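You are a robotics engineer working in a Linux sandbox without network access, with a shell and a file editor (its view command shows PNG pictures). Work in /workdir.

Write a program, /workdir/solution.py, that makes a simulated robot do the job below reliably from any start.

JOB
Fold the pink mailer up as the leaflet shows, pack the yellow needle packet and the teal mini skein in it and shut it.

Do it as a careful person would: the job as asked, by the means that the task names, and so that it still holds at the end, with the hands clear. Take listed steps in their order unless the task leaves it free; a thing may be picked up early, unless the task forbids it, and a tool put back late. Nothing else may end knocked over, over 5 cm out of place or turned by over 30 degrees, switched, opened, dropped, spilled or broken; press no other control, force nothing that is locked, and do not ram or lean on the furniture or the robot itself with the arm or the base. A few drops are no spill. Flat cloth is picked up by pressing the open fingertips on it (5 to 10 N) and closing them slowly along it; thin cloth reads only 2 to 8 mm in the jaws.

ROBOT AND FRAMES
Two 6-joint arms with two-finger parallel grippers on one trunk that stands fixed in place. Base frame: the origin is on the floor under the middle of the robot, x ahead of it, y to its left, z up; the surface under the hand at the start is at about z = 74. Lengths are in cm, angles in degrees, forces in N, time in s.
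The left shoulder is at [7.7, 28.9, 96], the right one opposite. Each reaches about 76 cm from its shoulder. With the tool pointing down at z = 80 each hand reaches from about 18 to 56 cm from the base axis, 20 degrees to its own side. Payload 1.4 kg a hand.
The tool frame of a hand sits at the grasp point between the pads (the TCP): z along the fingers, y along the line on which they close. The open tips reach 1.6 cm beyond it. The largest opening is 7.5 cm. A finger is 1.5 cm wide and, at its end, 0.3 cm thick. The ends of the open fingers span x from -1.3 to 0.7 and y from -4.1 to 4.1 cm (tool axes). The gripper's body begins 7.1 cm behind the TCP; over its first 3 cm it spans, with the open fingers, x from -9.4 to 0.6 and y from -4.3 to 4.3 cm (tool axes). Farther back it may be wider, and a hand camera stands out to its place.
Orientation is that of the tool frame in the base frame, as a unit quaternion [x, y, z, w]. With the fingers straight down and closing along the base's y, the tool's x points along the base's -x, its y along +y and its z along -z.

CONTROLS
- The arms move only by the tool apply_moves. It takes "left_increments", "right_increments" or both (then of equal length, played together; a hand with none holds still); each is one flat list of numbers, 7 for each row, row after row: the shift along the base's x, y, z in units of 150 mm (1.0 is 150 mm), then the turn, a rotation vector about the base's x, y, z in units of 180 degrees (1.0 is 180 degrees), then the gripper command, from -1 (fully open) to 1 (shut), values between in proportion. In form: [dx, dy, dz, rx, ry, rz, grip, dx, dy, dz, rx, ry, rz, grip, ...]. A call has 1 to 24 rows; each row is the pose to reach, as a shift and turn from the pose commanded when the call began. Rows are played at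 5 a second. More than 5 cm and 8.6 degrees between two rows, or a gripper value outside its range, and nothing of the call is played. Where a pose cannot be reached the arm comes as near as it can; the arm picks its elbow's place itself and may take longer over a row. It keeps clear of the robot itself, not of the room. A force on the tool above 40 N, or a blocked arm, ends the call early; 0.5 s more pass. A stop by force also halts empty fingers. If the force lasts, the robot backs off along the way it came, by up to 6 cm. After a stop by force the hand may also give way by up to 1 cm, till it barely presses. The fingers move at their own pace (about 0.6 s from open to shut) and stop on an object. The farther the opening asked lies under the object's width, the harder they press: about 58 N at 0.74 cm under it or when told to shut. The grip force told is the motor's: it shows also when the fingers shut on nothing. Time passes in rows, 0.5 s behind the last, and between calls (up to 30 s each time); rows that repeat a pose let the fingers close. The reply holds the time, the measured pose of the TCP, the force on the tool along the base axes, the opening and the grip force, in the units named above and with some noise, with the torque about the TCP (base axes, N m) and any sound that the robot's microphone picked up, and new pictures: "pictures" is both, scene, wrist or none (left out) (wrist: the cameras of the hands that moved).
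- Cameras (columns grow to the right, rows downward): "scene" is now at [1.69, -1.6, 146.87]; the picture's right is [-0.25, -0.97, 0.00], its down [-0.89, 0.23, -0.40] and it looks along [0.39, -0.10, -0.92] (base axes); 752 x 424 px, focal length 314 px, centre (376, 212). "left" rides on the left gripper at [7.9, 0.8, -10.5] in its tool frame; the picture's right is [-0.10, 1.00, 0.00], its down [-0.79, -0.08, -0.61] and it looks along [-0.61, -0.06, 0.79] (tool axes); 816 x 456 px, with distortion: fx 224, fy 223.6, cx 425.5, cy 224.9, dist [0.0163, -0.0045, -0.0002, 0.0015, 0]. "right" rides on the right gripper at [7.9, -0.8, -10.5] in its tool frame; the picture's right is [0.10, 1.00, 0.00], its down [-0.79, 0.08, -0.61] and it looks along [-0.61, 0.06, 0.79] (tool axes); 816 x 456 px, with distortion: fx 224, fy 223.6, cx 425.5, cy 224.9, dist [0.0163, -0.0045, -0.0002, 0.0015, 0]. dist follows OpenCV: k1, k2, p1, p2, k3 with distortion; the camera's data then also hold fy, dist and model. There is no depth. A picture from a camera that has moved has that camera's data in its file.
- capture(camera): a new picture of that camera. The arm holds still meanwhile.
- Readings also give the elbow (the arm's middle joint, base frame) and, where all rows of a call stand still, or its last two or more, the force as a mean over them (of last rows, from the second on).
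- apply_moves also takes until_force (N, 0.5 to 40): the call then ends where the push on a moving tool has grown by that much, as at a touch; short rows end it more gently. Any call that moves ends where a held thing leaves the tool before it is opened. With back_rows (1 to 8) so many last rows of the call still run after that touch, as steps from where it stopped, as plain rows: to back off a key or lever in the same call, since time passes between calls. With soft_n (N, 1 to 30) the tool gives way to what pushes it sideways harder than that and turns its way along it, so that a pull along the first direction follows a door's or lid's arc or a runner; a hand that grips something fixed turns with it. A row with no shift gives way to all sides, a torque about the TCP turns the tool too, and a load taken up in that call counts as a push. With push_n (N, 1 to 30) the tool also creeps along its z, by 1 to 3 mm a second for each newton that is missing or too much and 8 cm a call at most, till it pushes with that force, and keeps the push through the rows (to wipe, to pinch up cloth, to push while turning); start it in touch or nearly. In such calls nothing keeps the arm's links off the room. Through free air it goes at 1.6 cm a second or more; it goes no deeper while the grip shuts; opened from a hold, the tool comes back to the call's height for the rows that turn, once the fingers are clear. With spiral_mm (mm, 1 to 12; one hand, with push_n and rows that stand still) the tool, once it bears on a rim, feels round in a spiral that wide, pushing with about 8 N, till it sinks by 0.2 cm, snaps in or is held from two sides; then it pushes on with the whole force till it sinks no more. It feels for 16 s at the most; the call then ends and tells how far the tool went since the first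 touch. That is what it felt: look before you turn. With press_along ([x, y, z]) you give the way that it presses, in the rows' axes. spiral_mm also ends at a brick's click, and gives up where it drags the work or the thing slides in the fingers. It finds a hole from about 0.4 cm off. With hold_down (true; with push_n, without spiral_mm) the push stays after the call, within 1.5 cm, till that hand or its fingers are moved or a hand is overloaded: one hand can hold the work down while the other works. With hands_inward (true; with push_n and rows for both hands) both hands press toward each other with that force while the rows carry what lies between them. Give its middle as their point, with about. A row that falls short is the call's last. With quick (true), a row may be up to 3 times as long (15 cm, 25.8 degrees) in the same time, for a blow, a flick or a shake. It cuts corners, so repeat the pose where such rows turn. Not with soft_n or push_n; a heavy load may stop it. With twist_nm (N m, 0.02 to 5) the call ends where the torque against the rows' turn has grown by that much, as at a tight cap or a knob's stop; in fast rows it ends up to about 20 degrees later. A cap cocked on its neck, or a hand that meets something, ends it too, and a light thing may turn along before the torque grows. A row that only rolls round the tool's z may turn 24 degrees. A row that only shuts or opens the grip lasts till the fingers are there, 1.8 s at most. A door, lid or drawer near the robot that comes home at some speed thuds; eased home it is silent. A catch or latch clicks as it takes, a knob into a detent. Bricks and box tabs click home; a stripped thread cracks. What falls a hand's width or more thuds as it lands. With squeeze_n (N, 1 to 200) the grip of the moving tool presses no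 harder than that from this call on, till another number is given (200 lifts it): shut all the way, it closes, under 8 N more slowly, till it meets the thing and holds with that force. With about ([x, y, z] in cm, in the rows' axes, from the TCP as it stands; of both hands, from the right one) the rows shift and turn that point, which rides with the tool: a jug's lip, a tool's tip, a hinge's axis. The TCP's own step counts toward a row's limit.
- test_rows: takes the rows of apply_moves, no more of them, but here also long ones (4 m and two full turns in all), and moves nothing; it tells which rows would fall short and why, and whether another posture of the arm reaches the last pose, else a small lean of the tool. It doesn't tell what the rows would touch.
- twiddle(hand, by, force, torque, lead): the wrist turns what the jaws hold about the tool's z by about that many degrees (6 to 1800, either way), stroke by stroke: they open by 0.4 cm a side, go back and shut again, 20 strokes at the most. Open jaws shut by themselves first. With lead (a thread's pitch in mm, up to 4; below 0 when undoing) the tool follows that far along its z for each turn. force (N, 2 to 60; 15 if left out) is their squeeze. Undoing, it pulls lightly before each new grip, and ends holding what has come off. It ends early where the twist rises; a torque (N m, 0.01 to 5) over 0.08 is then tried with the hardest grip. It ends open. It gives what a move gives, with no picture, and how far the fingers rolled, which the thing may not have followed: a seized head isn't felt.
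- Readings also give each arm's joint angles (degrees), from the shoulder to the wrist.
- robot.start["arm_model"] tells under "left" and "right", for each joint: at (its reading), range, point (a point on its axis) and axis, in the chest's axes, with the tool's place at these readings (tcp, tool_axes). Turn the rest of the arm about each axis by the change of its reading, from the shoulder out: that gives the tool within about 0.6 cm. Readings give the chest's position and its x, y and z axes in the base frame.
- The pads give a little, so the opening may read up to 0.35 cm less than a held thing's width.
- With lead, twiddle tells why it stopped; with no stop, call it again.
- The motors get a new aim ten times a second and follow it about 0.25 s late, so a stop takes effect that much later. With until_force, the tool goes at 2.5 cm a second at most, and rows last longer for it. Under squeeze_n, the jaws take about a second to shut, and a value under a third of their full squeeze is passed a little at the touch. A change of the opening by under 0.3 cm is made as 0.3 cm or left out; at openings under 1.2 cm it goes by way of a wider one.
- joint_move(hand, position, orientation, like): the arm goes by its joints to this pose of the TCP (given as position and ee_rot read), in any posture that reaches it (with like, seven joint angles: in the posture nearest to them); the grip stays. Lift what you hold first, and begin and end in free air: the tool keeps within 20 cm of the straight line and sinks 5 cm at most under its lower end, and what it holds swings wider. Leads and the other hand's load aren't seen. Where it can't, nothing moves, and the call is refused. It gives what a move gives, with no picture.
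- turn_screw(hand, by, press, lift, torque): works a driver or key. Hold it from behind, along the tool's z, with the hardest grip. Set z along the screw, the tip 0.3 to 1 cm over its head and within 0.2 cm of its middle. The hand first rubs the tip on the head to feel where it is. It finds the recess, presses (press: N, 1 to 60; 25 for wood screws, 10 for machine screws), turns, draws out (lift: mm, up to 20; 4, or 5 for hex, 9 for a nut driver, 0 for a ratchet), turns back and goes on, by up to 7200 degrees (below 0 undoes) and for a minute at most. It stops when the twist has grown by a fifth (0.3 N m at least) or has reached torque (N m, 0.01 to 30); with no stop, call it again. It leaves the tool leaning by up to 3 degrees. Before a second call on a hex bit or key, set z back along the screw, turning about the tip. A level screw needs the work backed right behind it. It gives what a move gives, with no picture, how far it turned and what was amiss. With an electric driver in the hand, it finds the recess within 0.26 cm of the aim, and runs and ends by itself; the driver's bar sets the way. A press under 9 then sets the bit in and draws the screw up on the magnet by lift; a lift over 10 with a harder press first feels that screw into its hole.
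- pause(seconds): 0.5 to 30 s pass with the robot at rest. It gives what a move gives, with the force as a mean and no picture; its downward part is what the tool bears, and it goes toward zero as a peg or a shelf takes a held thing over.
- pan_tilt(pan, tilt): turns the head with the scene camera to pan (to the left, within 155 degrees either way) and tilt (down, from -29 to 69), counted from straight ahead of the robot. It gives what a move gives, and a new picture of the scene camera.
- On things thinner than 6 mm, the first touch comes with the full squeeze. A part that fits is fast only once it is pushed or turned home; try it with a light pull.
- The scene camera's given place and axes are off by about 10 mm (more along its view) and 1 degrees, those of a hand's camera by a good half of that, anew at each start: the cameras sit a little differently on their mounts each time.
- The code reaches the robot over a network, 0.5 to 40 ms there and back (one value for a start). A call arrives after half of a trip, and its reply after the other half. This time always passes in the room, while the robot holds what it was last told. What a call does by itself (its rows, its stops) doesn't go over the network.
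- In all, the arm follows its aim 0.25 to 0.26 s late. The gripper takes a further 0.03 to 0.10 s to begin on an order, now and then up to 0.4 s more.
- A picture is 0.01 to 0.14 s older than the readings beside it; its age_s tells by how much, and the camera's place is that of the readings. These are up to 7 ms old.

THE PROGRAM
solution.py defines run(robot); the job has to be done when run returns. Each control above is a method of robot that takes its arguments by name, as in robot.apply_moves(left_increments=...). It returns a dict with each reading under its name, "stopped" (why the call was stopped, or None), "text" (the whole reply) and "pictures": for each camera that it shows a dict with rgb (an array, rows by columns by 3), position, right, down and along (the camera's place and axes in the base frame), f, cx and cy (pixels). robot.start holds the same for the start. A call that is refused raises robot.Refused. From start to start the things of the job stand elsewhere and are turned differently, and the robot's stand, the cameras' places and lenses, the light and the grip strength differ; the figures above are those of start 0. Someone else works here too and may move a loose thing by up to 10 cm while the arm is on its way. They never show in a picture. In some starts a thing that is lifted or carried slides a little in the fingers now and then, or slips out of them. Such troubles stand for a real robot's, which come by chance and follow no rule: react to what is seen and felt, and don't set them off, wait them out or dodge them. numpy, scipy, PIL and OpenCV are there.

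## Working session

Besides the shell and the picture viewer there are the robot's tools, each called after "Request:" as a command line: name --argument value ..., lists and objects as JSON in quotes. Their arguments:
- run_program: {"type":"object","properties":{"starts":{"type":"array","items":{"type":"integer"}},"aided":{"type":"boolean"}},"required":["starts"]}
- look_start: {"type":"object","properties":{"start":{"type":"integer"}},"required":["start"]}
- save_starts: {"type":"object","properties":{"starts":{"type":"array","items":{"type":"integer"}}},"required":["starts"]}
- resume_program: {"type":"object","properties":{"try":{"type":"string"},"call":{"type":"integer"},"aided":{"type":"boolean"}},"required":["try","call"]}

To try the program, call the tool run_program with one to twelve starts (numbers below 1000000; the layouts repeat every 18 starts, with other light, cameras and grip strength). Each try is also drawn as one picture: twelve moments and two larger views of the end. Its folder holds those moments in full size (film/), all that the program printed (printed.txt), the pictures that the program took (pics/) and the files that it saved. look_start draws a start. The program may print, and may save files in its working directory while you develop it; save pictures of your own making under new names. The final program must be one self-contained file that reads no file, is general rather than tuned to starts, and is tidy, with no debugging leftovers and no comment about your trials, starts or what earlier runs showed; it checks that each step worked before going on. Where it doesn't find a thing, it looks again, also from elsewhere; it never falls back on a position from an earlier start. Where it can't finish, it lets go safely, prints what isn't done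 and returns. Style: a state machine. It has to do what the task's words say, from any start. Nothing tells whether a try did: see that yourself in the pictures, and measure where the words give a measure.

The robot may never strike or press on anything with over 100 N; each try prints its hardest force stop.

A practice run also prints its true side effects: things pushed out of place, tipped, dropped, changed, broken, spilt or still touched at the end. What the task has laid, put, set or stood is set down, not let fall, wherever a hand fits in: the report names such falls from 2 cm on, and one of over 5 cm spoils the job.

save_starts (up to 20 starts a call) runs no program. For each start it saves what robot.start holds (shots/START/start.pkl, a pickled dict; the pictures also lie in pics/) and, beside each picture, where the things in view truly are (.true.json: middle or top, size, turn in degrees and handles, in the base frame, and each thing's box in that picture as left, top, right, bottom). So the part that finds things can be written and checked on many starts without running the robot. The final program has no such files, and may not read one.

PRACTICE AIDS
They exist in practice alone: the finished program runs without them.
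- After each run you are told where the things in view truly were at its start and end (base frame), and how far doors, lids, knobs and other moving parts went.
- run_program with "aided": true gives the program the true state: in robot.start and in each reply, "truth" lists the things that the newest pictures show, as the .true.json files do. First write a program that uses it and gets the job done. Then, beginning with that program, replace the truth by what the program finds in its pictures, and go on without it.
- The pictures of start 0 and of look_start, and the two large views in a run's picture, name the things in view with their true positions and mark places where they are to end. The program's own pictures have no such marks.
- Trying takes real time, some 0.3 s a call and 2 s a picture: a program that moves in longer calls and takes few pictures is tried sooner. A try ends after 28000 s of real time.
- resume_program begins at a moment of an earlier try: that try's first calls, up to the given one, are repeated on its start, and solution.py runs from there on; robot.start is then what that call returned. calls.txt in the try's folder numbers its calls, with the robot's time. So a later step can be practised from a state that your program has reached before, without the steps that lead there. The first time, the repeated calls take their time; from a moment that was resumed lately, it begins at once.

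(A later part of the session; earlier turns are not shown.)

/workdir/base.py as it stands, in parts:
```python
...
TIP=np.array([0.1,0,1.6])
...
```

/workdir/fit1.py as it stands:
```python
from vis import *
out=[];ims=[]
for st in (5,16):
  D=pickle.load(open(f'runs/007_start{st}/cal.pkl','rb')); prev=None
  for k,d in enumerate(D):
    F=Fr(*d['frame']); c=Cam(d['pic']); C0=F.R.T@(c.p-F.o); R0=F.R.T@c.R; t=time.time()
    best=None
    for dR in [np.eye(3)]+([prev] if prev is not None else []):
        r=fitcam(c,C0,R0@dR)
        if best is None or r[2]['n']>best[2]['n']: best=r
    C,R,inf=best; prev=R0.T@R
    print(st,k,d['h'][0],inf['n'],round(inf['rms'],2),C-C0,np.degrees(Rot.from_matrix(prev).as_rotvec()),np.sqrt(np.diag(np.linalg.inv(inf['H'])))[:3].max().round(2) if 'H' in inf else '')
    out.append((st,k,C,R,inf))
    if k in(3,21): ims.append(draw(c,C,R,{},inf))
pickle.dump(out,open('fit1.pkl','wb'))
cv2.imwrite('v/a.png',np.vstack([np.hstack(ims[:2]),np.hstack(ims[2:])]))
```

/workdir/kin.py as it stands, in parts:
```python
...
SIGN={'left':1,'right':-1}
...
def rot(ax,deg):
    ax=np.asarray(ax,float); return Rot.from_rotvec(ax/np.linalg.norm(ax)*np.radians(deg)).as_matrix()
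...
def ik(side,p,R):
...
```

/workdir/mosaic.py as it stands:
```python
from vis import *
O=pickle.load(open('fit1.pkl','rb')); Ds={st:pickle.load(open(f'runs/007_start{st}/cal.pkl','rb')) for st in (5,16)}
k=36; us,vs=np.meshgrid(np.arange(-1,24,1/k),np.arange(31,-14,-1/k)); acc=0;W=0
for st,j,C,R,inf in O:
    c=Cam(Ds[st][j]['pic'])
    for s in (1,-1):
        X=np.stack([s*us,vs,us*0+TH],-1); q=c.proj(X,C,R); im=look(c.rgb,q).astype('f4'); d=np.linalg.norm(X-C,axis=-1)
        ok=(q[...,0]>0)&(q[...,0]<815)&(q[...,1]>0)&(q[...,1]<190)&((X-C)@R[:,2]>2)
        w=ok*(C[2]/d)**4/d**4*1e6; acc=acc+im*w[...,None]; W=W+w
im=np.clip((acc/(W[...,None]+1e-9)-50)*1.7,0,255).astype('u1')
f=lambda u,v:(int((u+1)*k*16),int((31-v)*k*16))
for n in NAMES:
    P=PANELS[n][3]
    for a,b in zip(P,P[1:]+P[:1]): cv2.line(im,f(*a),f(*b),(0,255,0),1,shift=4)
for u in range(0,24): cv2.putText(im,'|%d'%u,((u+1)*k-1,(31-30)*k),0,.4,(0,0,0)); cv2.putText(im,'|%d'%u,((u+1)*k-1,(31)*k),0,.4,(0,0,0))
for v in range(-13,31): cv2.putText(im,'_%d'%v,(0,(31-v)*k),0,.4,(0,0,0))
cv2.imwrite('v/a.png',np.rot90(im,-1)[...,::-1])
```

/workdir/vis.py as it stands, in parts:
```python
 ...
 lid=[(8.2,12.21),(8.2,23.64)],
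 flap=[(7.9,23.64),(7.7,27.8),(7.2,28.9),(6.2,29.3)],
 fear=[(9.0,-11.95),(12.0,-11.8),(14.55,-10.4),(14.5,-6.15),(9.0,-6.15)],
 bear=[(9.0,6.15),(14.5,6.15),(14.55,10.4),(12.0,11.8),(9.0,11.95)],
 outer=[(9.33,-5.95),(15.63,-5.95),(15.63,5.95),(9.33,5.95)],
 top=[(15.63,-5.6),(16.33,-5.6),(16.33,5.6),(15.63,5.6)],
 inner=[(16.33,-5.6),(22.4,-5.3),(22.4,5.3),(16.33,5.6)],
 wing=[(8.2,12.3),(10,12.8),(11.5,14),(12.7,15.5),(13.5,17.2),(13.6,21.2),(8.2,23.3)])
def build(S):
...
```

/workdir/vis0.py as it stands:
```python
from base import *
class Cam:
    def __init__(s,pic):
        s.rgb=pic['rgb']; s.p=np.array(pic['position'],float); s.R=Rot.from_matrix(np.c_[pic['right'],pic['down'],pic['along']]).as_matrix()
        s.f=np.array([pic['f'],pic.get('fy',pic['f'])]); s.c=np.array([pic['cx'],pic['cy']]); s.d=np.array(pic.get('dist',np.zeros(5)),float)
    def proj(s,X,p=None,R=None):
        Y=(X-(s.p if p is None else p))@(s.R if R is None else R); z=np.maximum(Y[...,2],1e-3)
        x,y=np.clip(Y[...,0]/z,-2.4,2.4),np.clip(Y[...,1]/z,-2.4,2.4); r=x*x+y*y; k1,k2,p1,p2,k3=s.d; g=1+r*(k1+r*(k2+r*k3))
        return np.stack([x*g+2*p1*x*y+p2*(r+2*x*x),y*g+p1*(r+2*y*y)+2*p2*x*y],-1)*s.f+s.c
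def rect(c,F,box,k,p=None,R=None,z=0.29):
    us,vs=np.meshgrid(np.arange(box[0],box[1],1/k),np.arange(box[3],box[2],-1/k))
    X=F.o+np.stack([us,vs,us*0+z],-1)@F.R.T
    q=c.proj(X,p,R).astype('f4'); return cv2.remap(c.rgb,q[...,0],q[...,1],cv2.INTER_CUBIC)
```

View /workdir/v/a.png

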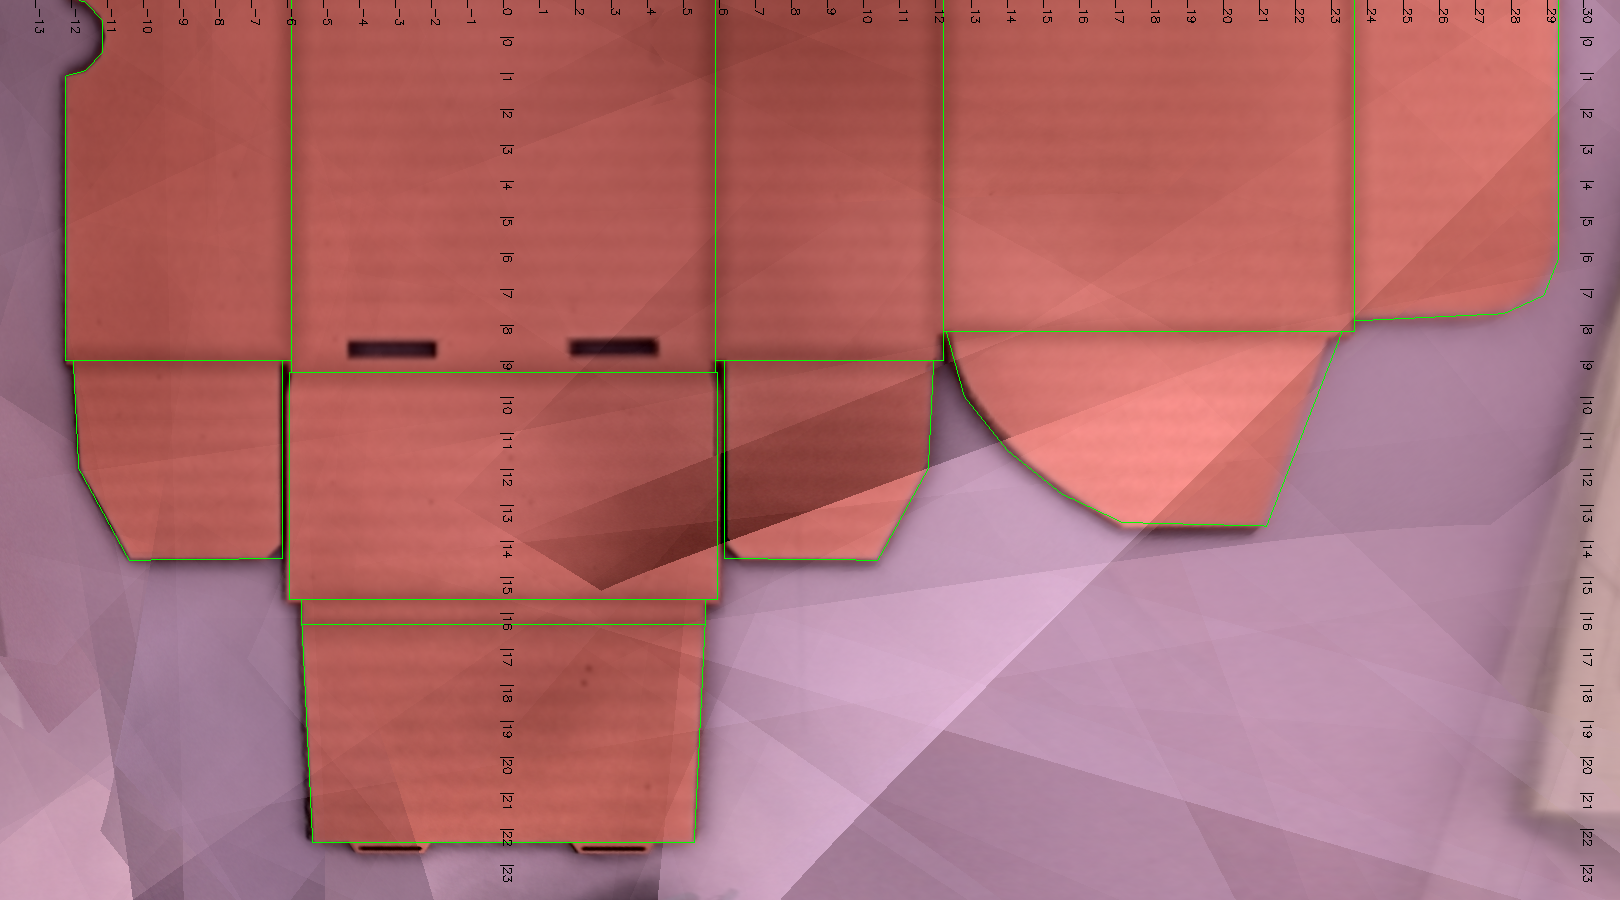

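```bash
cd /workdir
python3 - <<'E'
import re
s=open('/workdir/vis.py').read()
s=s.replace("(14.55,-10.4),(14.5,-6.15),(9.0,-6.15)]","(14.55,-10.4),(14.55,-6.6),(14.15,-6.2),(9.0,-6.2)]").replace("[(9.0,6.15),(14.5,6.15),(14.55,10.4)","[(9.0,6.2),(14.15,6.2),(14.55,6.6),(14.55,10.4)")
s=s.replace("wing=[(8.2,12.3),(10,12.8),(11.5,14),(12.7,15.5),(13.5,17.2),(13.6,21.2),(8.2,23.3)]","wing=[(8.2,12.4),(10,13.0),(11.5,14.05),(12.7,15.5),(13.68,17.35),(13.68,20.9),(8.2,23.05)]").replace("(7.9,23.64),(7.7,27.8),(7.2,28.9),(6.2,29.3)","(7.9,23.64),(7.65,27.8),(7.1,28.85),(6.1,29.3)").replace("(9.33,-5.95),(15.63,-5.95),(15.63,5.95),(9.33,5.95)","(9.33,-6.0),(15.63,-6.0),(15.63,6.0),(9.33,6.0)")
open('/workdir/vis.py','w').write(s)
E
cat > tips.py <<'E'
from vis import *
def find_tips(grays,guess):
    M=np.sort(np.array(grays,'f4'),0)[int(0.8*(len(grays)-1)+.5)]; out=[]
    for g in guess:
        x0,y0=int(g[0])-30,int(g[1])-30; w=cv2.resize(M[y0:y0+80,x0:x0+60],None,fx=4,fy=4,interpolation=cv2.INTER_CUBIC)
        _,m=cv2.threshold(np.clip(w,0,255).astype('u1'),0,1,cv2.THRESH_BINARY_INV+cv2.THRESH_OTSU)
        n,lab=cv2.connectedComponents(m); k=np.bincount(lab[-1][lab[-1]>0]).argmax(); ys,xs=np.nonzero(lab==k)
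        top=ys.min(); near=w[max(top-30,0):top+60]; ring=w[max(top-24,0):max(top-12,1),xs[ys==top][0]-10:xs[ys==top][0]+10]
        thr=(np.median(w[(lab==k)&(np.arange(320)[:,None]<top+60)])+np.median(ring))/2
        n,lab=cv2.connectedComponents((w<thr).astype('u1')); k=np.bincount(lab[top+30][lab[top+30]>0],minlength=2).argmax(); ys,xs=np.nonzero(lab==k); top=ys.min()
        out.append([x0+(xs[ys<top+10].mean()+.5)/4-.5,y0+top/4-.5])
    return np.array(out)
if __name__=='__main__':
  M={(5,'left'):[.06,-.2,.46,-.17,-.26,.07],(5,'right'):[-.73,.18,.66,-1.01,-.31,.01],(16,'left'):[.06,.5,-.4,-.25,-.27,-.05],(16,'right'):[-.19,-.47,-.13,-.33,.04,.16]}
  ims=[]
  for st in (5,16):
    D=pickle.load(open(f'runs/007_start{st}/cal.pkl','rb'))
    for h in SIGN:
        L=[d for d in D if d['h']==h]; c=Cam(L[0]['pic']); p,R=L[0]['pose']; mp=R.T@(c.p-p); mR=R.T@c.R
        X=np.array([[.5,3.85,1.6],[.5,-3.85,1.6]]); g=c.proj(X,mp,mR)
        t=find_tips([d['pic']['rgb'].mean(2) for d in L[:6]],g); t2=find_tips([d['pic']['rgb'].mean(2) for d in L[8:14]],g)
        x=np.array(M[st,h]); g2=c.proj(X,mp+x[:3],rot(x[3:],np.linalg.norm(x[3:]))@mR)
        print(st,h,c.f,c.c,mp,'found',t.ravel(),(t2-t).ravel(),'found-pred',(t-g2).ravel())
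        for q in t:
            w=cv2.resize(L[0]['pic']['rgb'][int(q[1])-10:int(q[1])+20,int(q[0])-10:int(q[0])+10],None,fx=8,fy=8,interpolation=cv2.INTER_CUBIC); cv2.circle(w,(int((q[0]%1+10.5)*8),int((q[1]%1+10.5)*8)),2,(0,255,0),-1); ims.append(w)
  cv2.imwrite('v/a.png',np.hstack(ims)[...,::-1])
E
python3 tips.py
```

```text
5 left [224.  223.6] [425.5 224.9] [  7.92   0.77 -10.45] found [492.17 198.5  363.41 209.25] [ 0.04  0.   -0.05  0.  ] found-pred [ 0.5  -0.7  -3.11 -0.48]
5 right [224.  223.6] [425.5 224.9] [  7.99  -0.76 -10.46] found [486.5  196.5  353.93 186.  ] [-0.02  0.   -0.02  0.  ] found-pred [ 1.67 -3.95  0.07 -4.81]
16 left [224.  223.6] [425.5 224.9] [  7.89   0.64 -10.45] found [476.62 190.75 355.77 201.75] [ 0.1  0.  -0.1  0. ] found-pred [-1.54 -1.82 -3.48 -0.71]
16 right [224.  223.6] [425.5 224.9] [  7.9   -0.79 -10.38] found [495.79 203.   370.86 193.5 ] [ 0.02  0.   -0.02  0.  ] found-pred [ 1.58 -0.06 -1.08  0.46]
```

View /workdir/v/a.png

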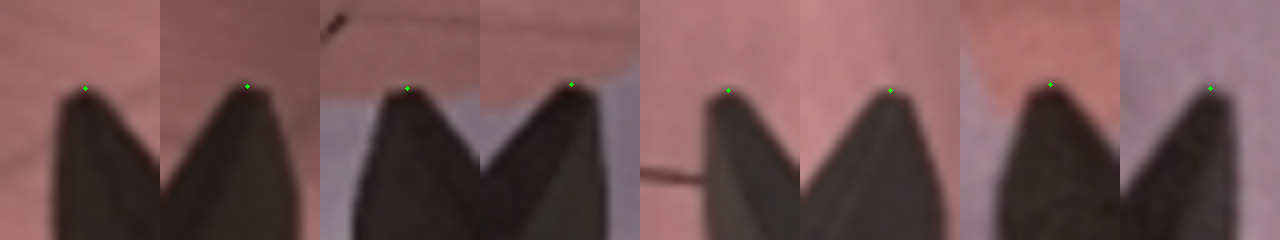

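```bash
cd /workdir; python3 - <<'E'
from vis import *
for st in (5,16):
    D=pickle.load(open(f'runs/007_start{st}/cal.pkl','rb'))
    for h in SIGN:
        L=[d for d in D if d['h']==h]
        e=np.array([ik(h,*d['pose'])-ik(h,*d['cmd']) for d in L]); s=np.array([np.sign(ik(h,*d['cmd'])-d['qprev']) for d in L])
        ep=np.array([d['pose'][0]+d['pose'][1]@TIP-d['cmd'][0]-d['cmd'][1]@TIP for d in L])
        print(st,h,'mean',e.mean(0),'rms',e.std(0),'lag',(e*s).mean(0),'tip',ep.mean(0),ep.std(0))
E
```

```text
5 left mean [-0.02 -0.19  0.11  0.68 -0.06 -0.16] rms [0.13 0.31 0.35 1.09 1.12 1.35] lag [-0.08 -0.25 -0.15 -1.16 -0.99 -1.29] tip [-0.31  0.2  -0.12] [0.32 0.28 0.25]
5 right mean [ 0.05 -0.13  0.24  0.57  0.09 -0.13] rms [0.13 0.6  0.74 1.3  0.99 1.36] lag [-0.06 -0.54 -0.54 -1.13 -0.9  -1.28] tip [-0.25 -0.18 -0.17] [0.38 0.28 0.34]
16 left mean [-0.03 -0.13 -0.01  1.08 -0.18  0.08] rms [0.12 0.36 0.4  1.02 0.8  1.42] lag [-0.07 -0.29 -0.1  -0.79 -0.78 -1.37] tip [-0.35  0.23 -0.14] [0.26 0.29 0.31]
16 right mean [-0.   -0.2   0.01  0.75  0.05 -0.11] rms [0.18 0.27 0.38 1.26 0.91 1.4 ] lag [-0.13 -0.13 -0.23 -0.88 -0.8  -1.36] tip [-0.25 -0.12 -0.07] [0.35 0.32 0.25]
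```

```bash
cd /workdir; mkdir -p old; mv vis0.py vis.py base.py kin.py e?.py fit1.py mosaic.py armcal.py tips.py grid.py armfit.py old/; cat > lib1.py <<'E'
import cv2
import numpy as np
from scipy.spatial.transform import Rotation as Rot

# ---------------------------------------------------------------- geometry

TABLE = 74.0
SIGN = {'left': 1, 'right': -1}
OTHER = {'left': 'right', 'right': 'left'}
DOWN = np.diag([-1., 1., -1.])
JOINT_LOW = np.array([-148., -88., 2., -88., 2., -118.])
JOINT_HIGH = np.array([173., 118., 175., 88., 178., 118.])


def turn(axis, degrees):
    """Rotation matrix about x (0), y (1) or z (2)."""
    c, s = np.cos(np.radians(degrees)), np.sin(np.radians(degrees))
    return np.array([[[1, 0, 0], [0, c, -s], [0, s, c]],
                     [[c, 0, s], [0, 1, 0], [-s, 0, c]],
                     [[c, -s, 0], [s, c, 0], [0, 0, 1]]][axis], float)


def spin(vector):
    """Rotation matrix of a rotation vector in degrees."""
    return cv2.Rodrigues(np.radians(np.asarray(vector, float)))[0]


def between(first, second):
    """Rotation vector, in degrees, that takes one orientation to another."""
    return np.degrees(Rot.from_matrix(second @ first.T).as_rotvec())


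def unit(vector):
    vector = np.asarray(vector, float)
    return vector / (np.linalg.norm(vector, axis=-1, keepdims=True) + 1e-12)


def wrap(degrees):
    return (degrees + 180.) % 360. - 180.


def chain(side, q):
    """TCP position and orientation, and each joint's point and axis."""
    s = SIGN[side]
    links = [(2, 0, 0), (0, 0, 26.4), (24.5, 0, 6), (0, 0, -7.4), (0, 0, 0), (-4.4, 0, -16.63)]
    joints = [(2, -s, 0), (1, 1, 0), (1, 1, 90), (1, 1, 90), (0, s, 90), (2, s, 0)]
    p, R, points, axes = np.array([6., 30. * s, 96.]), np.eye(3), [], []
    for angle, link, (axis, sense, zero) in zip(q, links, joints):
        points.append(p)
        axes.append(sense * R[:, axis])
        R = R @ turn(axis, sense * (angle - zero))
        p = p + R @ link
    return p, R @ DOWN, np.array(points), np.array(axes)


def forward(side, q):
    return chain(side, q)[:2]


def inverse(side, p, R):
    """Joint angles for a TCP pose, elbow up; None if it is too far away."""
    s = SIGN[side]
    wrist = p - 4.4 * R[:, 0] - 16.63 * R[:, 2] - [6, 30 * s, 96]
    azimuth = np.degrees(np.arctan2(wrist[1], wrist[0]))
    local = turn(2, -azimuth) @ R
    z = local[:, 2]
    sway = np.degrees(np.arcsin(np.clip(z[1], -1, 1)))
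    pitch = np.arctan2(z[0], z[2]) % (2 * np.pi)
    out = np.hypot(wrist[0], wrist[1]) - 2 - 7.4 * np.sin(pitch)
    up = wrist[2] - 7.4 * np.cos(pitch)
    upper, fore = 26.4, np.hypot(24.5, 6)
    cosine = (out ** 2 + up ** 2 - upper ** 2 - fore ** 2) / (2 * upper * fore)
    if abs(cosine) > 1:
        return None
    bend = np.arccos(cosine)
    shoulder = np.degrees(np.arctan2(out, up) - np.arctan2(fore * np.sin(bend), upper + fore * cosine))
    elbow = np.degrees(bend + np.arctan2(6, 24.5))
    rest = (turn(1, np.degrees(pitch) - 180) @ turn(0, sway)).T @ local @ DOWN
    roll = np.degrees(np.arctan2(rest[1, 0], rest[0, 0]))
    return np.array([-s * azimuth, shoulder, elbow, np.degrees(pitch) - shoulder - elbow, 90 + s * sway, s * roll])


def joint_margin(q):
    return -99. if q is None else float(np.min(np.r_[q - JOINT_LOW, JOINT_HIGH - q]))


# ---------------------------------------------------------------- the mailer
# Mailer frame: u to the right, v toward the lid, z up from the table, origin under the middle of the base.

CARD = 0.29


def mirrored(outline):
    return [(-u, v) for u, v in outline[::-1]]


def cut_blank():
    """Panels as name: (parent, point on the crease, direction away from the crease, outline)."""
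    panels = {}
    for name, parent, crease, away, half in (
            ('base', None, 0, 1, [(9.33, -5.9), (9.33, 5.9)]),
            ('front', 'base', -5.9, -1, [(.45, -11.15), (.95, -11.6), (1.1, -12.16), (9, -12.16), (9, -5.9)]),
            ('back', 'base', 5.9, 1, [(9, 5.9), (9, 12.21)]),
            ('lid', 'back', 12.21, 1, [(8.2, 12.21), (8.2, 23.64)]),
            ('flap', 'lid', 23.64, 1, [(7.9, 23.64), (7.65, 27.8), (7.1, 28.85), (6.1, 29.3)])):
        panels[name] = (parent, (0, crease), (0, away), half + mirrored(half))
    ear = [(9, 6.2), (14.15, 6.2), (14.55, 6.6), (14.55, 10.4), (12, 11.8), (9, 11.95)]
    wing = [(8.2, 12.4), (10, 13), (11.5, 14.05), (12.7, 15.5), (13.68, 17.35), (13.68, 20.9), (8.2, 23.05)]
    for side, s in (('right', 1), ('left', -1)):
        for name, parent, crease, outline in (
                ('front ear', 'front', 9, [(u, -v) for u, v in ear[::-1]]),
                ('back ear', 'back', 9, ear),
                ('outer', 'base', 9.33, [(9.33, -6), (15.63, -6), (15.63, 6), (9.33, 6)]),
                ('top', side + ' outer', 15.63, [(15.63, -5.6), (16.33, -5.6), (16.33, 5.6), (15.63, 5.6)]),
                ('inner', side + ' top', 16.33, [(16.33, -5.6), (22.4, -5.3), (22.4, 5.3), (16.33, 5.6)]),
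                ('wing', 'lid', 8.2, wing)):
            panels[side + ' ' + name] = (parent, (s * crease, 0), (s, 0), outline if s > 0 else mirrored(outline))
    return panels


PANELS = cut_blank()
PANEL = {name: i for i, name in enumerate(PANELS)}


def fold(angles):
    """Each panel's rotation and shift from the flat blank's coordinates to the mailer frame."""
    turns, shifts = [np.eye(3)], [np.array([0, 0, CARD / 2])]
    for angle, (parent, crease, (x, y), _) in zip(np.radians(angles[1:]), list(PANELS.values())[1:]):
        c, s = np.cos(angle), np.sin(angle)
        R = np.array([[c * x * x + y * y, 0, -s * x], [0, c * y * y + x * x, -s * y], [s * x, s * y, c]])
        point, k = np.array([*crease, 0.]), PANEL[parent]
        turns.append(turns[k] @ R)
        shifts.append(shifts[k] + turns[k] @ (point - R @ point))
    return np.array(turns), np.array(shifts)


def sample_outlines(spacing=0.6):
    rows = []
    for i, (_, _, _, outline) in enumerate(PANELS.values()):
        corners = np.array(outline, float)
        for a, b in zip(corners, np.roll(corners, -1, 0)):
            count, along = max(1, int(np.linalg.norm(b - a) / spacing)), unit(b - a)
            rows += [(i, *(a + (b - a) * (j + .5) / count), 0, along[1], -along[0], 0) for j in range(count)]
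    rows = np.array(rows)
    return rows[:, 0].astype(int), rows[:, 1:4], rows[:, 4:7]


def raster_panels():
    masks = np.zeros((len(PANELS), 500, 500), np.uint8)
    for mask, (_, _, _, outline) in zip(masks, PANELS.values()):
        cv2.fillPoly(mask, [np.round((np.array(outline) + [25, 15]) * 160).astype(np.int32)], 1, shift=4)
    return masks > 0


RIM_PANEL, RIM_POINT, RIM_NORMAL = sample_outlines()
PANEL_MASKS = raster_panels()


def cast(eye, points, turns, shifts):
    """Where the ray from the eye through each point meets each panel (1: at the point, inf: nowhere)."""
    start = np.einsum('pij,pi->pj', turns, eye - shifts)
    ray = (points - eye) @ turns
    t = -start[:, None, 2] / np.where(abs(ray[..., 2]) < 1e-9, 1e-9, ray[..., 2])
    cell = np.clip(np.round((start[:, None, :2] + t[..., None] * ray[..., :2] + [25, 15]) * 10), 0, 499).astype(int)
    inside = PANEL_MASKS[np.arange(len(turns))[:, None], cell[..., 1], cell[..., 0]]
    return np.where(inside & (t > 0), t, np.inf)


def rim_points(eye, angles, which=slice(None)):
    """Outline points on the faces toward the eye and in mid-card, their outward normals, the faces' normals."""
    turns, shifts = fold(angles)
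    R = turns[RIM_PANEL[which]]
    middle = np.einsum('nij,nj->ni', R, RIM_POINT[which]) + shifts[RIM_PANEL[which]]
    face = R[:, :, 2] * np.sign(np.sum((eye - middle) * R[:, :, 2], 1))[:, None]
    return middle + face * CARD / 2, middle, np.einsum('nij,nj->ni', R, RIM_NORMAL[which]), face

E
cat > lib2.py <<'E'
from lib1 import *

# ---------------------------------------------------------------- seeing

CAMERA_AT = {side: np.array([7.9, 0.8 * s, -10.45]) for side, s in SIGN.items()}
FINGER_ENDS = np.array([[0.55, 3.93, 1.6], [0.55, -3.93, 1.6]])


def pick(image, pixels):
    pixels = np.atleast_2d(pixels).astype('f4')
    flat = pixels.reshape(len(pixels), -1, 2)
    values = cv2.remap(image, flat[..., 0], flat[..., 1], cv2.INTER_LINEAR, borderMode=cv2.BORDER_REPLICATE)
    return values.reshape(pixels.shape[:-1] + image.shape[2:])


def read_pose(reading, side):
    return np.array(reading[side + '_position'], float), Rot.from_quat(reading[side + '_ee_rot']).as_matrix()


class View:
    """One picture, with its lens and the readings that go with it."""

    def __init__(self, camera, picture, reading):
        self.camera, self.rgb = camera, np.asarray(picture['rgb'])
        self.position = np.array(picture['position'], float)
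        self.axes = Rot.from_matrix(np.c_[picture['right'], picture['down'], picture['along']]).as_matrix()
        self.focal = np.array([picture['f'], picture.get('fy', picture['f'])], float)
        self.centre = np.array([picture['cx'], picture['cy']], float)
        self.dist = np.array(picture.get('dist', np.zeros(5)), float)
        self.joints = {side: inverse(side, *read_pose(reading, side)) for side in SIGN}
        self.widths = {side: reading[side + '_grip_width'] for side in SIGN}
        if camera in SIGN:
            self.mount = read_pose(reading, camera)[1].T @ self.axes
        self.smooth = cv2.GaussianBlur(self.rgb.astype('f4'), (0, 0), 0.7)
        red, green, blue = cv2.split(self.smooth)
        self.pink = red - 1.05 * blue - np.maximum(green - blue, 0)

    def project(self, points, eye, axes):
        local = (points - eye) @ axes
        depth = np.maximum(local[..., 2], 1e-3)
        x, y = np.clip(local[..., 0] / depth, -2.6, 2.6), np.clip(local[..., 1] / depth, -2.6, 2.6)
        k1, k2, p1, p2, k3 = self.dist
        r = x * x + y * y
        gain = 1 + r * (k1 + r * (k2 + r * k3))
        bent = [x * gain + 2 * p1 * x * y + p2 * (r + 2 * x * x), y * gain + p1 * (r + 2 * y * y) + 2 * p2 * x * y]
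        return np.stack(bent, -1) * self.focal + self.centre

    def sees(self, points, eye, axes, border=4):
        local, pixels = (points - eye) @ axes, self.project(points, eye, axes)
        size = np.array(self.rgb.shape[1::-1])
        ahead = (local[..., 2] > 2) & (np.linalg.norm(local[..., :2], axis=-1) < 2.4 * local[..., 2])
        return ahead & np.all((pixels > border) & (pixels < size - 1 - border), -1)


def match_outline(view, eye, axes, angles, reach):
    """Pairs the mailer's outline with the nearest edges of pink: rim indices, pixels, normals, number sought."""
    points, middle, outward, face = rim_points(eye, angles)
    free = np.isinf(cast(eye, middle + .45 * outward, *fold(angles))).all(0)
    i = np.flatnonzero(free & view.sees(points, eye, axes))
    if not len(i):
        return i, np.zeros((0, 2)), np.zeros((0, 2)), 0
    pixels = view.project(points[i], eye, axes)
    along = view.project(points[i] + .05 * np.cross(face[i], outward[i]), eye, axes) - pixels
    normal = unit(np.c_[along[:, 1], -along[:, 0]])
    normal *= np.sign(np.sum(normal * (view.project(points[i] + .05 * outward[i], eye, axes) - pixels), 1))[:, None]
    steps = np.arange(-reach - 3, reach + 3.1, .5)
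    line = pixels[:, None] + steps[None, :, None] * normal[:, None]
    pink, colour = pick(view.pink, line), pick(view.smooth, line)[:, :-12]
    drop, inside, outside, steps = pink[:, 4:-8] - pink[:, 8:-4], pink[:, :-12], pink[:, 12:], steps[6:-6]
    edge = (inside > .18 * colour[..., 0]) & (outside < .5 * inside) & (inside > 12)
    score = np.where(edge, drop / np.maximum(inside, 10), 0) * np.exp(-.5 * (steps / reach) ** 2)
    row, k = np.arange(len(i)), np.clip(score.argmax(1), 1, len(steps) - 2)
    for _ in range(3):
        k = np.clip(k + (drop[row, k + 1] > drop[row, k]) - 1 * (drop[row, k - 1] > drop[row, k]), 1, len(steps) - 2)
    a, b, c = drop[row, k - 1], drop[row, k], drop[row, k + 1]
    offset = steps[k] + .5 * np.clip((a - c) / (2 * np.minimum(a - 2 * b + c, -1e-3)), -1, 1)
    found = pixels + offset[:, None] * normal
    beyond = 4 + .5 * view.focal[0] / ((points[i] - eye) @ axes)[:, 2]
    lit = pick(view.smooth, found + beyond[:, None] * normal)[:, 2] > .85 * colour[row, k, 2]
    keep = (score.max(1) > .25) & lit
    return i[keep], found[keep], normal[keep], len(i)


def find_finger_ends(views):
    """Pixels of the two open fingers' ends: they stay dark while the background changes between views."""
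    view = views[0]
    bright = np.sort([v.rgb.mean(2) for v in views], 0)[round(.8 * (len(views) - 1))].astype('f4')
    ends = []
    for guess in view.project(FINGER_ENDS, CAMERA_AT[view.camera], view.mount):
        x, y = guess.astype(int) - 30
        patch = cv2.resize(bright[y:y + 80, x:x + 60], None, fx=4, fy=4, interpolation=cv2.INTER_CUBIC)
        level = cv2.threshold(np.clip(patch, 0, 255).astype('u1'), 0, 1, cv2.THRESH_OTSU)[0]
        for _ in range(2):
            labels = cv2.connectedComponents((patch < level).astype('u1'))[1]
            rows, columns = np.nonzero(labels == np.bincount(labels[-1][labels[-1] > 0], minlength=2).argmax())
            top = rows.min()
            middle = columns[rows < top + 10].mean()
            above = patch[max(top - 24, 0):max(top - 12, 1), max(int(middle) - 10, 0):int(middle) + 10]
            level = (np.median(patch[rows, columns][rows < top + 60]) + np.median(above)) / 2
        ends.append([x + (middle + .5) / 4 - .5, y + top / 4 - .5])
    return np.array(ends)


class Belief:
    """Kalman estimate of the arms' joint offsets, the cameras' mounts, and the mailer's pose and fold angles."""

    OFFSETS = {'left': slice(0, 6), 'right': slice(6, 12)}
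    MOUNT = {'left': slice(12, 18), 'right': slice(18, 24), 'scene': slice(24, 30)}
    POSE, ANGLES = slice(30, 36), slice(36, 36 + len(PANELS))
    BACKLASH = np.array([.1, .12, .1, .15, .2, .3])

    def __init__(self):
        self.x = np.zeros(self.ANGLES.stop)
        self.x[self.POSE] = [40, 0, TABLE, 0, 0, -90]
        spread = ([1.2, 1, 1, 3, 3, 3] * 2 + [.5] * 12 + [1, 1, 1.5, 1, 1, 1]
                  + [20, 20, .05, .05, .05, 90] + [.02] * len(PANELS))
        self.cov = np.diag(np.square(spread))

    def reset(self, k, value, spread):
        self.x[k], self.cov[k, :], self.cov[:, k] = value, 0, 0
        self.cov[k, k] = spread ** 2

    def expect(self, panel, angle, spread):
        self.reset(self.ANGLES.start + PANEL[panel], angle, spread)

    def place(self, x, y, yaw, spread, spread_yaw):
        for k, value, s in ((0, x, spread), (1, y, spread), (5, yaw, spread_yaw)):
            self.reset(self.POSE.start + k, value, s)

    def loosen(self, spread, spread_yaw):
        for k, s in ((0, spread), (1, spread), (5, spread_yaw)):
            self.cov[self.POSE.start + k, self.POSE.start + k] += s ** 2

    def angle(self, panel):
        return self.x[self.ANGLES][PANEL[panel]]

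    def spread(self, panel):
        return np.sqrt(np.diag(self.cov)[self.ANGLES][PANEL[panel]])

    def frame(self, x=None):
        pose = (self.x if x is None else x)[self.POSE]
        return pose[:3].copy(), spin([pose[3], pose[4], 0]) @ turn(2, pose[5])

    def camera(self, view, x=None, lash=np.zeros(6)):
        """The camera's true place and axes in the base frame."""
        x = self.x if x is None else x
        mount = x[self.MOUNT[view.camera]]
        if view.camera == 'scene':
            return view.position + view.axes @ (mount[:3] + .1 * lash[:3]), view.axes @ spin(mount[3:] + .1 * lash[3:])
        p, R = forward(view.camera, view.joints[view.camera] + x[self.OFFSETS[view.camera]] + lash)
        return p + R @ (CAMERA_AT[view.camera] + mount[:3]), R @ spin(mount[3:]) @ view.mount

    def eye(self, view, x=None, lash=np.zeros(6)):
        """The camera's place and axes in the mailer frame."""
        (origin, frame), (p, R) = self.frame(x), self.camera(view, x, lash)
        return frame.T @ (p - origin), frame.T @ R

    def learn_finger_ends(self, views):
        view, seen = views[0], find_finger_ends(views).ravel()
        k = self.MOUNT[view.camera]

        def predict(mount):
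            return view.project(FINGER_ENDS, CAMERA_AT[view.camera] + mount[:3], spin(mount[3:]) @ view.mount).ravel()

        x = self.x.copy()
        for _ in range(3):
            slope = np.zeros((4, len(x)))
            slope[:, k] = np.array([(predict(x[k] + 1e-3 * e) - predict(x[k])) / 1e-3 for e in np.eye(6)]).T
            gain = self.cov @ slope.T @ np.linalg.inv(slope @ self.cov @ slope.T + .6 ** 2 * np.eye(4))
            x = self.x + gain @ (seen - predict(x[k]) + slope @ (x - self.x))
        self.x, self.cov = x, self.cov - gain @ slope @ self.cov

    def linearise(self, view, x, lash, i, found, normal):
        """Distances of the matched edges from the predicted outline, and their slopes over state and backlash."""
        eye, axes = self.eye(view, x, lash)
        angles = x[self.ANGLES]
        points = rim_points(eye, angles, i)[0]

        def miss(points, eye, axes):
            return np.sum((view.project(points, eye, axes) - found) * normal, 1)

        error, full = miss(points, eye, axes), np.r_[x, lash]
        slope = np.zeros((len(i), len(full)))
        used = np.r_[self.MOUNT[view.camera], self.POSE, len(x):len(full), self.OFFSETS.get(view.camera, slice(0, 0))]
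        for k, step in zip(used, 1e-3 * np.eye(len(full))[used]):
            moved = full + step
            slope[:, k] = (miss(points, *self.eye(view, moved[:-6], moved[-6:])) - error) / 1e-3
        for k in np.flatnonzero(np.diag(self.cov)[self.ANGLES] > .01):
            bent = rim_points(eye, angles + 1e-2 * np.eye(len(angles))[k], i)[0]
            slope[:, self.ANGLES.start + k] = np.clip((miss(bent, eye, axes) - error) / 1e-2, -20, 20)
        return error, slope

    def fit(self, views, reaches, start=None):
        """Fits the outline in the views: state, covariance, and the number of edge points that agree."""
        n = len(self.x)
        prior = np.diag(np.r_[np.zeros(n), np.tile(self.BACKLASH ** -2, len(views))])
        prior[:n, :n] = np.linalg.inv(self.cov)
        mean = np.r_[self.x, np.zeros(6 * len(views))]
        state = mean.copy()
        if start is not None:
            state[:n] = start
        for reach in reaches:
            slots = [np.r_[:n, n + 6 * j:n + 6 * j + 6] for j in range(len(views))]
            matches = [match_outline(view, *self.eye(view, state[:n], state[slot[n:]]), state[self.ANGLES], reach)
                       for view, slot in zip(views, slots)]
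            scale = max(.6, reach / 4)
            for _ in range(2):
                info, pull, agree = prior.copy(), prior @ (state - mean), 0
                for view, slot, match in zip(views, slots, matches):
                    if len(match[0]):
                        error, slope = self.linearise(view, state[:n], state[slot[n:]], *match[:3])
                        weight = (1 + (error / scale) ** 2) ** -2 / (2 * scale) ** 2
                        info[np.ix_(slot, slot)] += slope.T @ (slope * weight[:, None])
                        pull[slot] += slope.T @ (weight * error)
                        agree += int(np.sum(abs(error) < 1.2))
                state = state - np.linalg.solve(info, pull)
        return state[:n], np.linalg.inv(info)[:n, :n], agree

    def update(self, views, reaches=(8, 5, 3, 3)):
        self.x, self.cov, agree = self.fit(views, reaches)
        return agree

E
cat > dev.py <<'E'
from lib2 import *
import pickle, time, sys
np.set_printoptions(precision=2,suppress=True,linewidth=200)
def draw(B,view,z=1,x=None):
    x=B.x if x is None else x
    eye,axes=B.eye(view,x); ang=x[B.ANGLES]
    im=cv2.resize(view.rgb,None,fx=z,fy=z,interpolation=cv2.INTER_CUBIC); X,X0,n,N=rim_points(eye,ang)
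    v=(cast(eye,X0-.1*n,*fold(ang)).min(0)>.985)&view.sees(X,eye,axes)
    for q in view.project(X[v],eye,axes): cv2.circle(im,tuple(((q+.5)*z-.5).round().astype(int).tolist()),1 if z>1 else 0,(0,255,0),-1)
    for q in match_outline(view,eye,axes,ang,3)[1]: cv2.circle(im,tuple(((q+.5)*z-.5).round().astype(int).tolist()),1,(0,0,255),-1)
    return np.ascontiguousarray(im[...,::-1])
E
cat > t1.py <<'E'
from dev import *
for st in (5,16):
    D=pickle.load(open(f'runs/007_start{st}/cal.pkl','rb')); B=Belief(); o,R=D[0]['frame']
    B.place(o[0]+1,o[1]-1,np.degrees(np.arctan2(R[1,0],R[0,0]))+1,1.5,1.5)
    def mk(d):
        rd={}
        for s in SIGN: rd.update({s+'_position':d['pose'][0],s+'_ee_rot':Rot.from_matrix(d['pose'][1]).as_quat(),s+'_grip_width':7.5})
        return View(d['h'],d['pic'],rd)
    V=[mk(d) for d in D]
    B.learn_finger_ends(V[:5]); B.learn_finger_ends(V[16:21]); t=time.time()
    for k in [0,17,1,18,2,19,3,20,4,16,5,22,6,23,7,24,8,25,9,26,10,27,11,28,12,29,13,30,14,31]:
        v=V[k]; T=np.array([.1,0,1.6]); m=B.x[B.MOUNT[v.camera]]; tc=(spin(m[3:])@v.mount).T@(T-CAMERA_AT[v.camera]-m[:3])
        e0,a0=B.eye(v); import copy; B2=copy.deepcopy(B); B2.BACKLASH=np.ones(6)*2; B2.loosen(1,1); x,_,n2=B2.fit([v],(30,20,12,8,5,3,3))
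        B2=copy.deepcopy(B); B2.cov[:12,:12]+=np.eye(12)*4; B2.BACKLASH=np.ones(6)*.001; B2.update([v],(30,20,12,8,5,3,3)); e1,a1=B2.eye(v)
        n=B.update([v],(30,20,12,8,5,3,3) if k in (0,17,1,18) else (12,8,5,3,3))
        print(f'{k}:{n}:{np.linalg.norm(e1+a1@tc-e0-a0@tc):.2f}',end=' ')
    print(time.time()-t); print(B.x[:24].reshape(4,6),B.x[B.POSE],o,np.sqrt(np.diag(B.cov))[:12])
E
python3 t1.py
```

```text
0:174:1.49 17:196:1.88 1:182:0.29 18:136:0.70 2:159:0.71 19:124:0.33 3:87:0.26 20:154:0.32 4:172:0.14 16:174:0.42 5:128:0.12 22:114:0.33 6:127:0.13 23:211:0.36 7:222:0.19 24:3:0.89 8:111:0.15 25:198:0.20 9:177:0.11 26:100:0.16 10:215:0.08 27:101:0.19 11:164:0.25 28:60:0.21 12:135:0.22 29:183:0.12 13:164:0.23 30:128:0.18 14:114:0.19 31:166:0.17 5.077228546142578
[[ 1.73 -0.22  0.54 -1.85  0.46 -0.16]
 [-2.85  1.04 -0.18  4.11 -1.51  1.47]
 [ 0.06 -0.15  0.38 -0.14 -0.09  0.06]
 [-0.74  0.14  0.38 -1.04 -0.29 -0.36]] [ 42.6    5.38  73.99  -0.04   0.04 -81.09] [42.8  6.5 74. ] [0.1  0.13 0.2  0.15 0.09 0.3  0.09 0.16 0.24 0.15 0.09 0.3 ]
0:169:0.93 17:140:0.76 1:158:0.33 18:190:0.08 2:165:0.12 19:136:0.24 3:153:0.16 20:127:0.32 4:122:0.14 16:174:0.28 5:113:0.12 22:194:0.08 6:153:0.12 23:204:0.06 7:204:0.21 24:179:0.28 8:152:0.14 25:158:0.15 9:127:0.13 26:162:0.10 10:102:0.44 27:148:0.15 11:179:0.20 28:200:0.15 12:156:0.22 29:186:0.22 13:140:0.23 30:195:0.09 14:99:0.36 31:136:0.11 5.181239366531372
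[[-1.59  0.18  0.36  0.42 -0.36 -2.96]
 [ 0.31 -0.09 -0.28 -2.15 -2.28  0.44]
 [ 0.03  0.56 -0.48 -0.17 -0.26  0.31]
 [-0.12 -0.45 -0.12 -0.28  0.11  0.37]] [ 44.98  -9.88  73.99   0.01   0.   -80.9 ] [ 44.3 -10.8  74. ] [0.11 0.17 0.23 0.13 0.1  0.31 0.11 0.19 0.28 0.18 0.1  0.32]
```

```bash
cd /workdir; cat > t2.py <<'E'
from dev import *
import copy
from scipy.optimize import least_squares
def load(st):
    D=pickle.load(open(f'runs/007_start{st}/cal.pkl','rb'))
    def mk(d):
        rd={}
        for s in SIGN: rd.update({s+'_position':d['pose'][0],s+'_ee_rot':Rot.from_matrix(d['pose'][1]).as_quat(),s+'_grip_width':7.5})
        return View(d['h'],d['pic'],rd)
    return D,[mk(d) for d in D]
if __name__=='__main__':
 for st in (5,16):
    D,V=load(st); B=Belief(); o,R=D[0]['frame']
    B.place(o[0],o[1],np.degrees(np.arctan2(R[1,0],R[0,0])),1.5,1.5)
    B.learn_finger_ends(V[:5]); B.learn_finger_ends(V[16:21]); B0=copy.deepcopy(B)
    for k in [0,17,1,18,2,19,3,20]: B.update([V[k]],(30,20,12,8,5,3,3))
    x,cov,n=B0.fit(V,(12,8,5,3,3),B.x); print(n,x[:24].reshape(4,6),x[30:36],np.sqrt(np.diag(cov))[:12])
    # free per-view poses + intrinsics
    B.x=x; M=[]
    for v in V:
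        B2=copy.deepcopy(B); B2.cov[:24,:24]+=np.eye(24)*.3; B2.BACKLASH=np.ones(6)*.001; n=B2.update([v],(12,8,5,3,3)); e=B2.eye(v); i,f,nr,_=match_outline(v,*e,np.zeros(17),3); M.append((v,e,rim_points(e[0],np.zeros(17),i)[0],f,nr,i))
    print([len(m[2]) for m in M])
    for h in SIGN:
        L=[m for m in M if m[0].camera==h]
        def res(p):
            o=[]
            for j,(v,e,X,f,nr,i) in enumerate(L):
                q=v.project(X,e[0]+p[5+6*j:8+6*j],spin(p[8+6*j:11+6*j])@e[1]); d=q-v.centre
                q=v.centre+d*(1+p[0]/100+p[3]/100*(d*d).sum(1)[:,None]/224**2)+p[1:3]; o.append(((q-f)*nr).sum(1)+p[4])
            return np.concatenate(o)
        r=least_squares(res,np.zeros(5+6*len(L)),loss='cauchy',f_scale=.5,max_nfev=15); print(h,'f%,cx,cy,k1%,bias',r.x[:5],np.median(abs(r.fun)),np.median(abs(res(r.x*0))))
    if st==5: cv2.imwrite('v/a.png',np.hstack([draw(B,V[24]),draw(B,V[28])]))
E
time python3 t2.py
```

```text
4706 [[ 1.76 -0.19  0.45 -1.75  0.45 -0.22]
 [-2.98  0.92  0.01  4.02 -1.61  1.45]
 [ 0.03 -0.15  0.39 -0.13 -0.03  0.14]
 [-0.75  0.14  0.35 -1.07 -0.23 -0.31]] [ 42.6    5.37  74.    -0.04   0.06 -81.27] [0.1  0.13 0.19 0.15 0.09 0.3  0.09 0.16 0.24 0.15 0.09 0.3 ]
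[176, 186, 169, 125, 175, 138, 129, 232, 131, 187, 220, 188, 138, 180, 118, 114, 212, 226, 166, 139, 167, 139, 124, 224, 15, 210, 109, 123, 74, 187, 129, 184]
left f%,cx,cy,k1%,bias [-0.05 -0.29  0.18  0.15  0.14] 0.19582457429270578 0.19848025590033702
right f%,cx,cy,k1%,bias [-0.18 -0.39 -0.81 -0.12  0.1 ] 0.19825302138175022 0.20179045200300563
5001 [[-1.57  0.15  0.41  0.42 -0.34 -2.97]
 [ 0.34 -0.12 -0.22 -2.15 -2.24  0.54]
 [ 0.03  0.57 -0.49 -0.15 -0.24  0.3 ]
 [-0.12 -0.45 -0.12 -0.3   0.12  0.32]] [ 44.94  -9.87  73.99   0.01   0.01 -80.89] [0.11 0.17 0.22 0.13 0.1  0.31 0.11 0.19 0.26 0.16 0.1  0.32]
[185, 163, 171, 161, 132, 124, 160, 210, 157, 132, 137, 183, 165, 153, 115, 182, 190, 150, 191, 149, 136, 139, 199, 207, 189, 162, 188, 151, 202, 203, 198, 137]
left f%,cx,cy,k1%,bias [-0.21  0.25 -0.89  0.16 -0.02] 0.17380299885544398 0.1820483505710166
right f%,cx,cy,k1%,bias [ 0.31 -1.22  0.    0.11  0.06] 0.19868879969235445 0.21674379706090896
real	0m11.993s
user	0m15.703s
sys	0m0.554s
```

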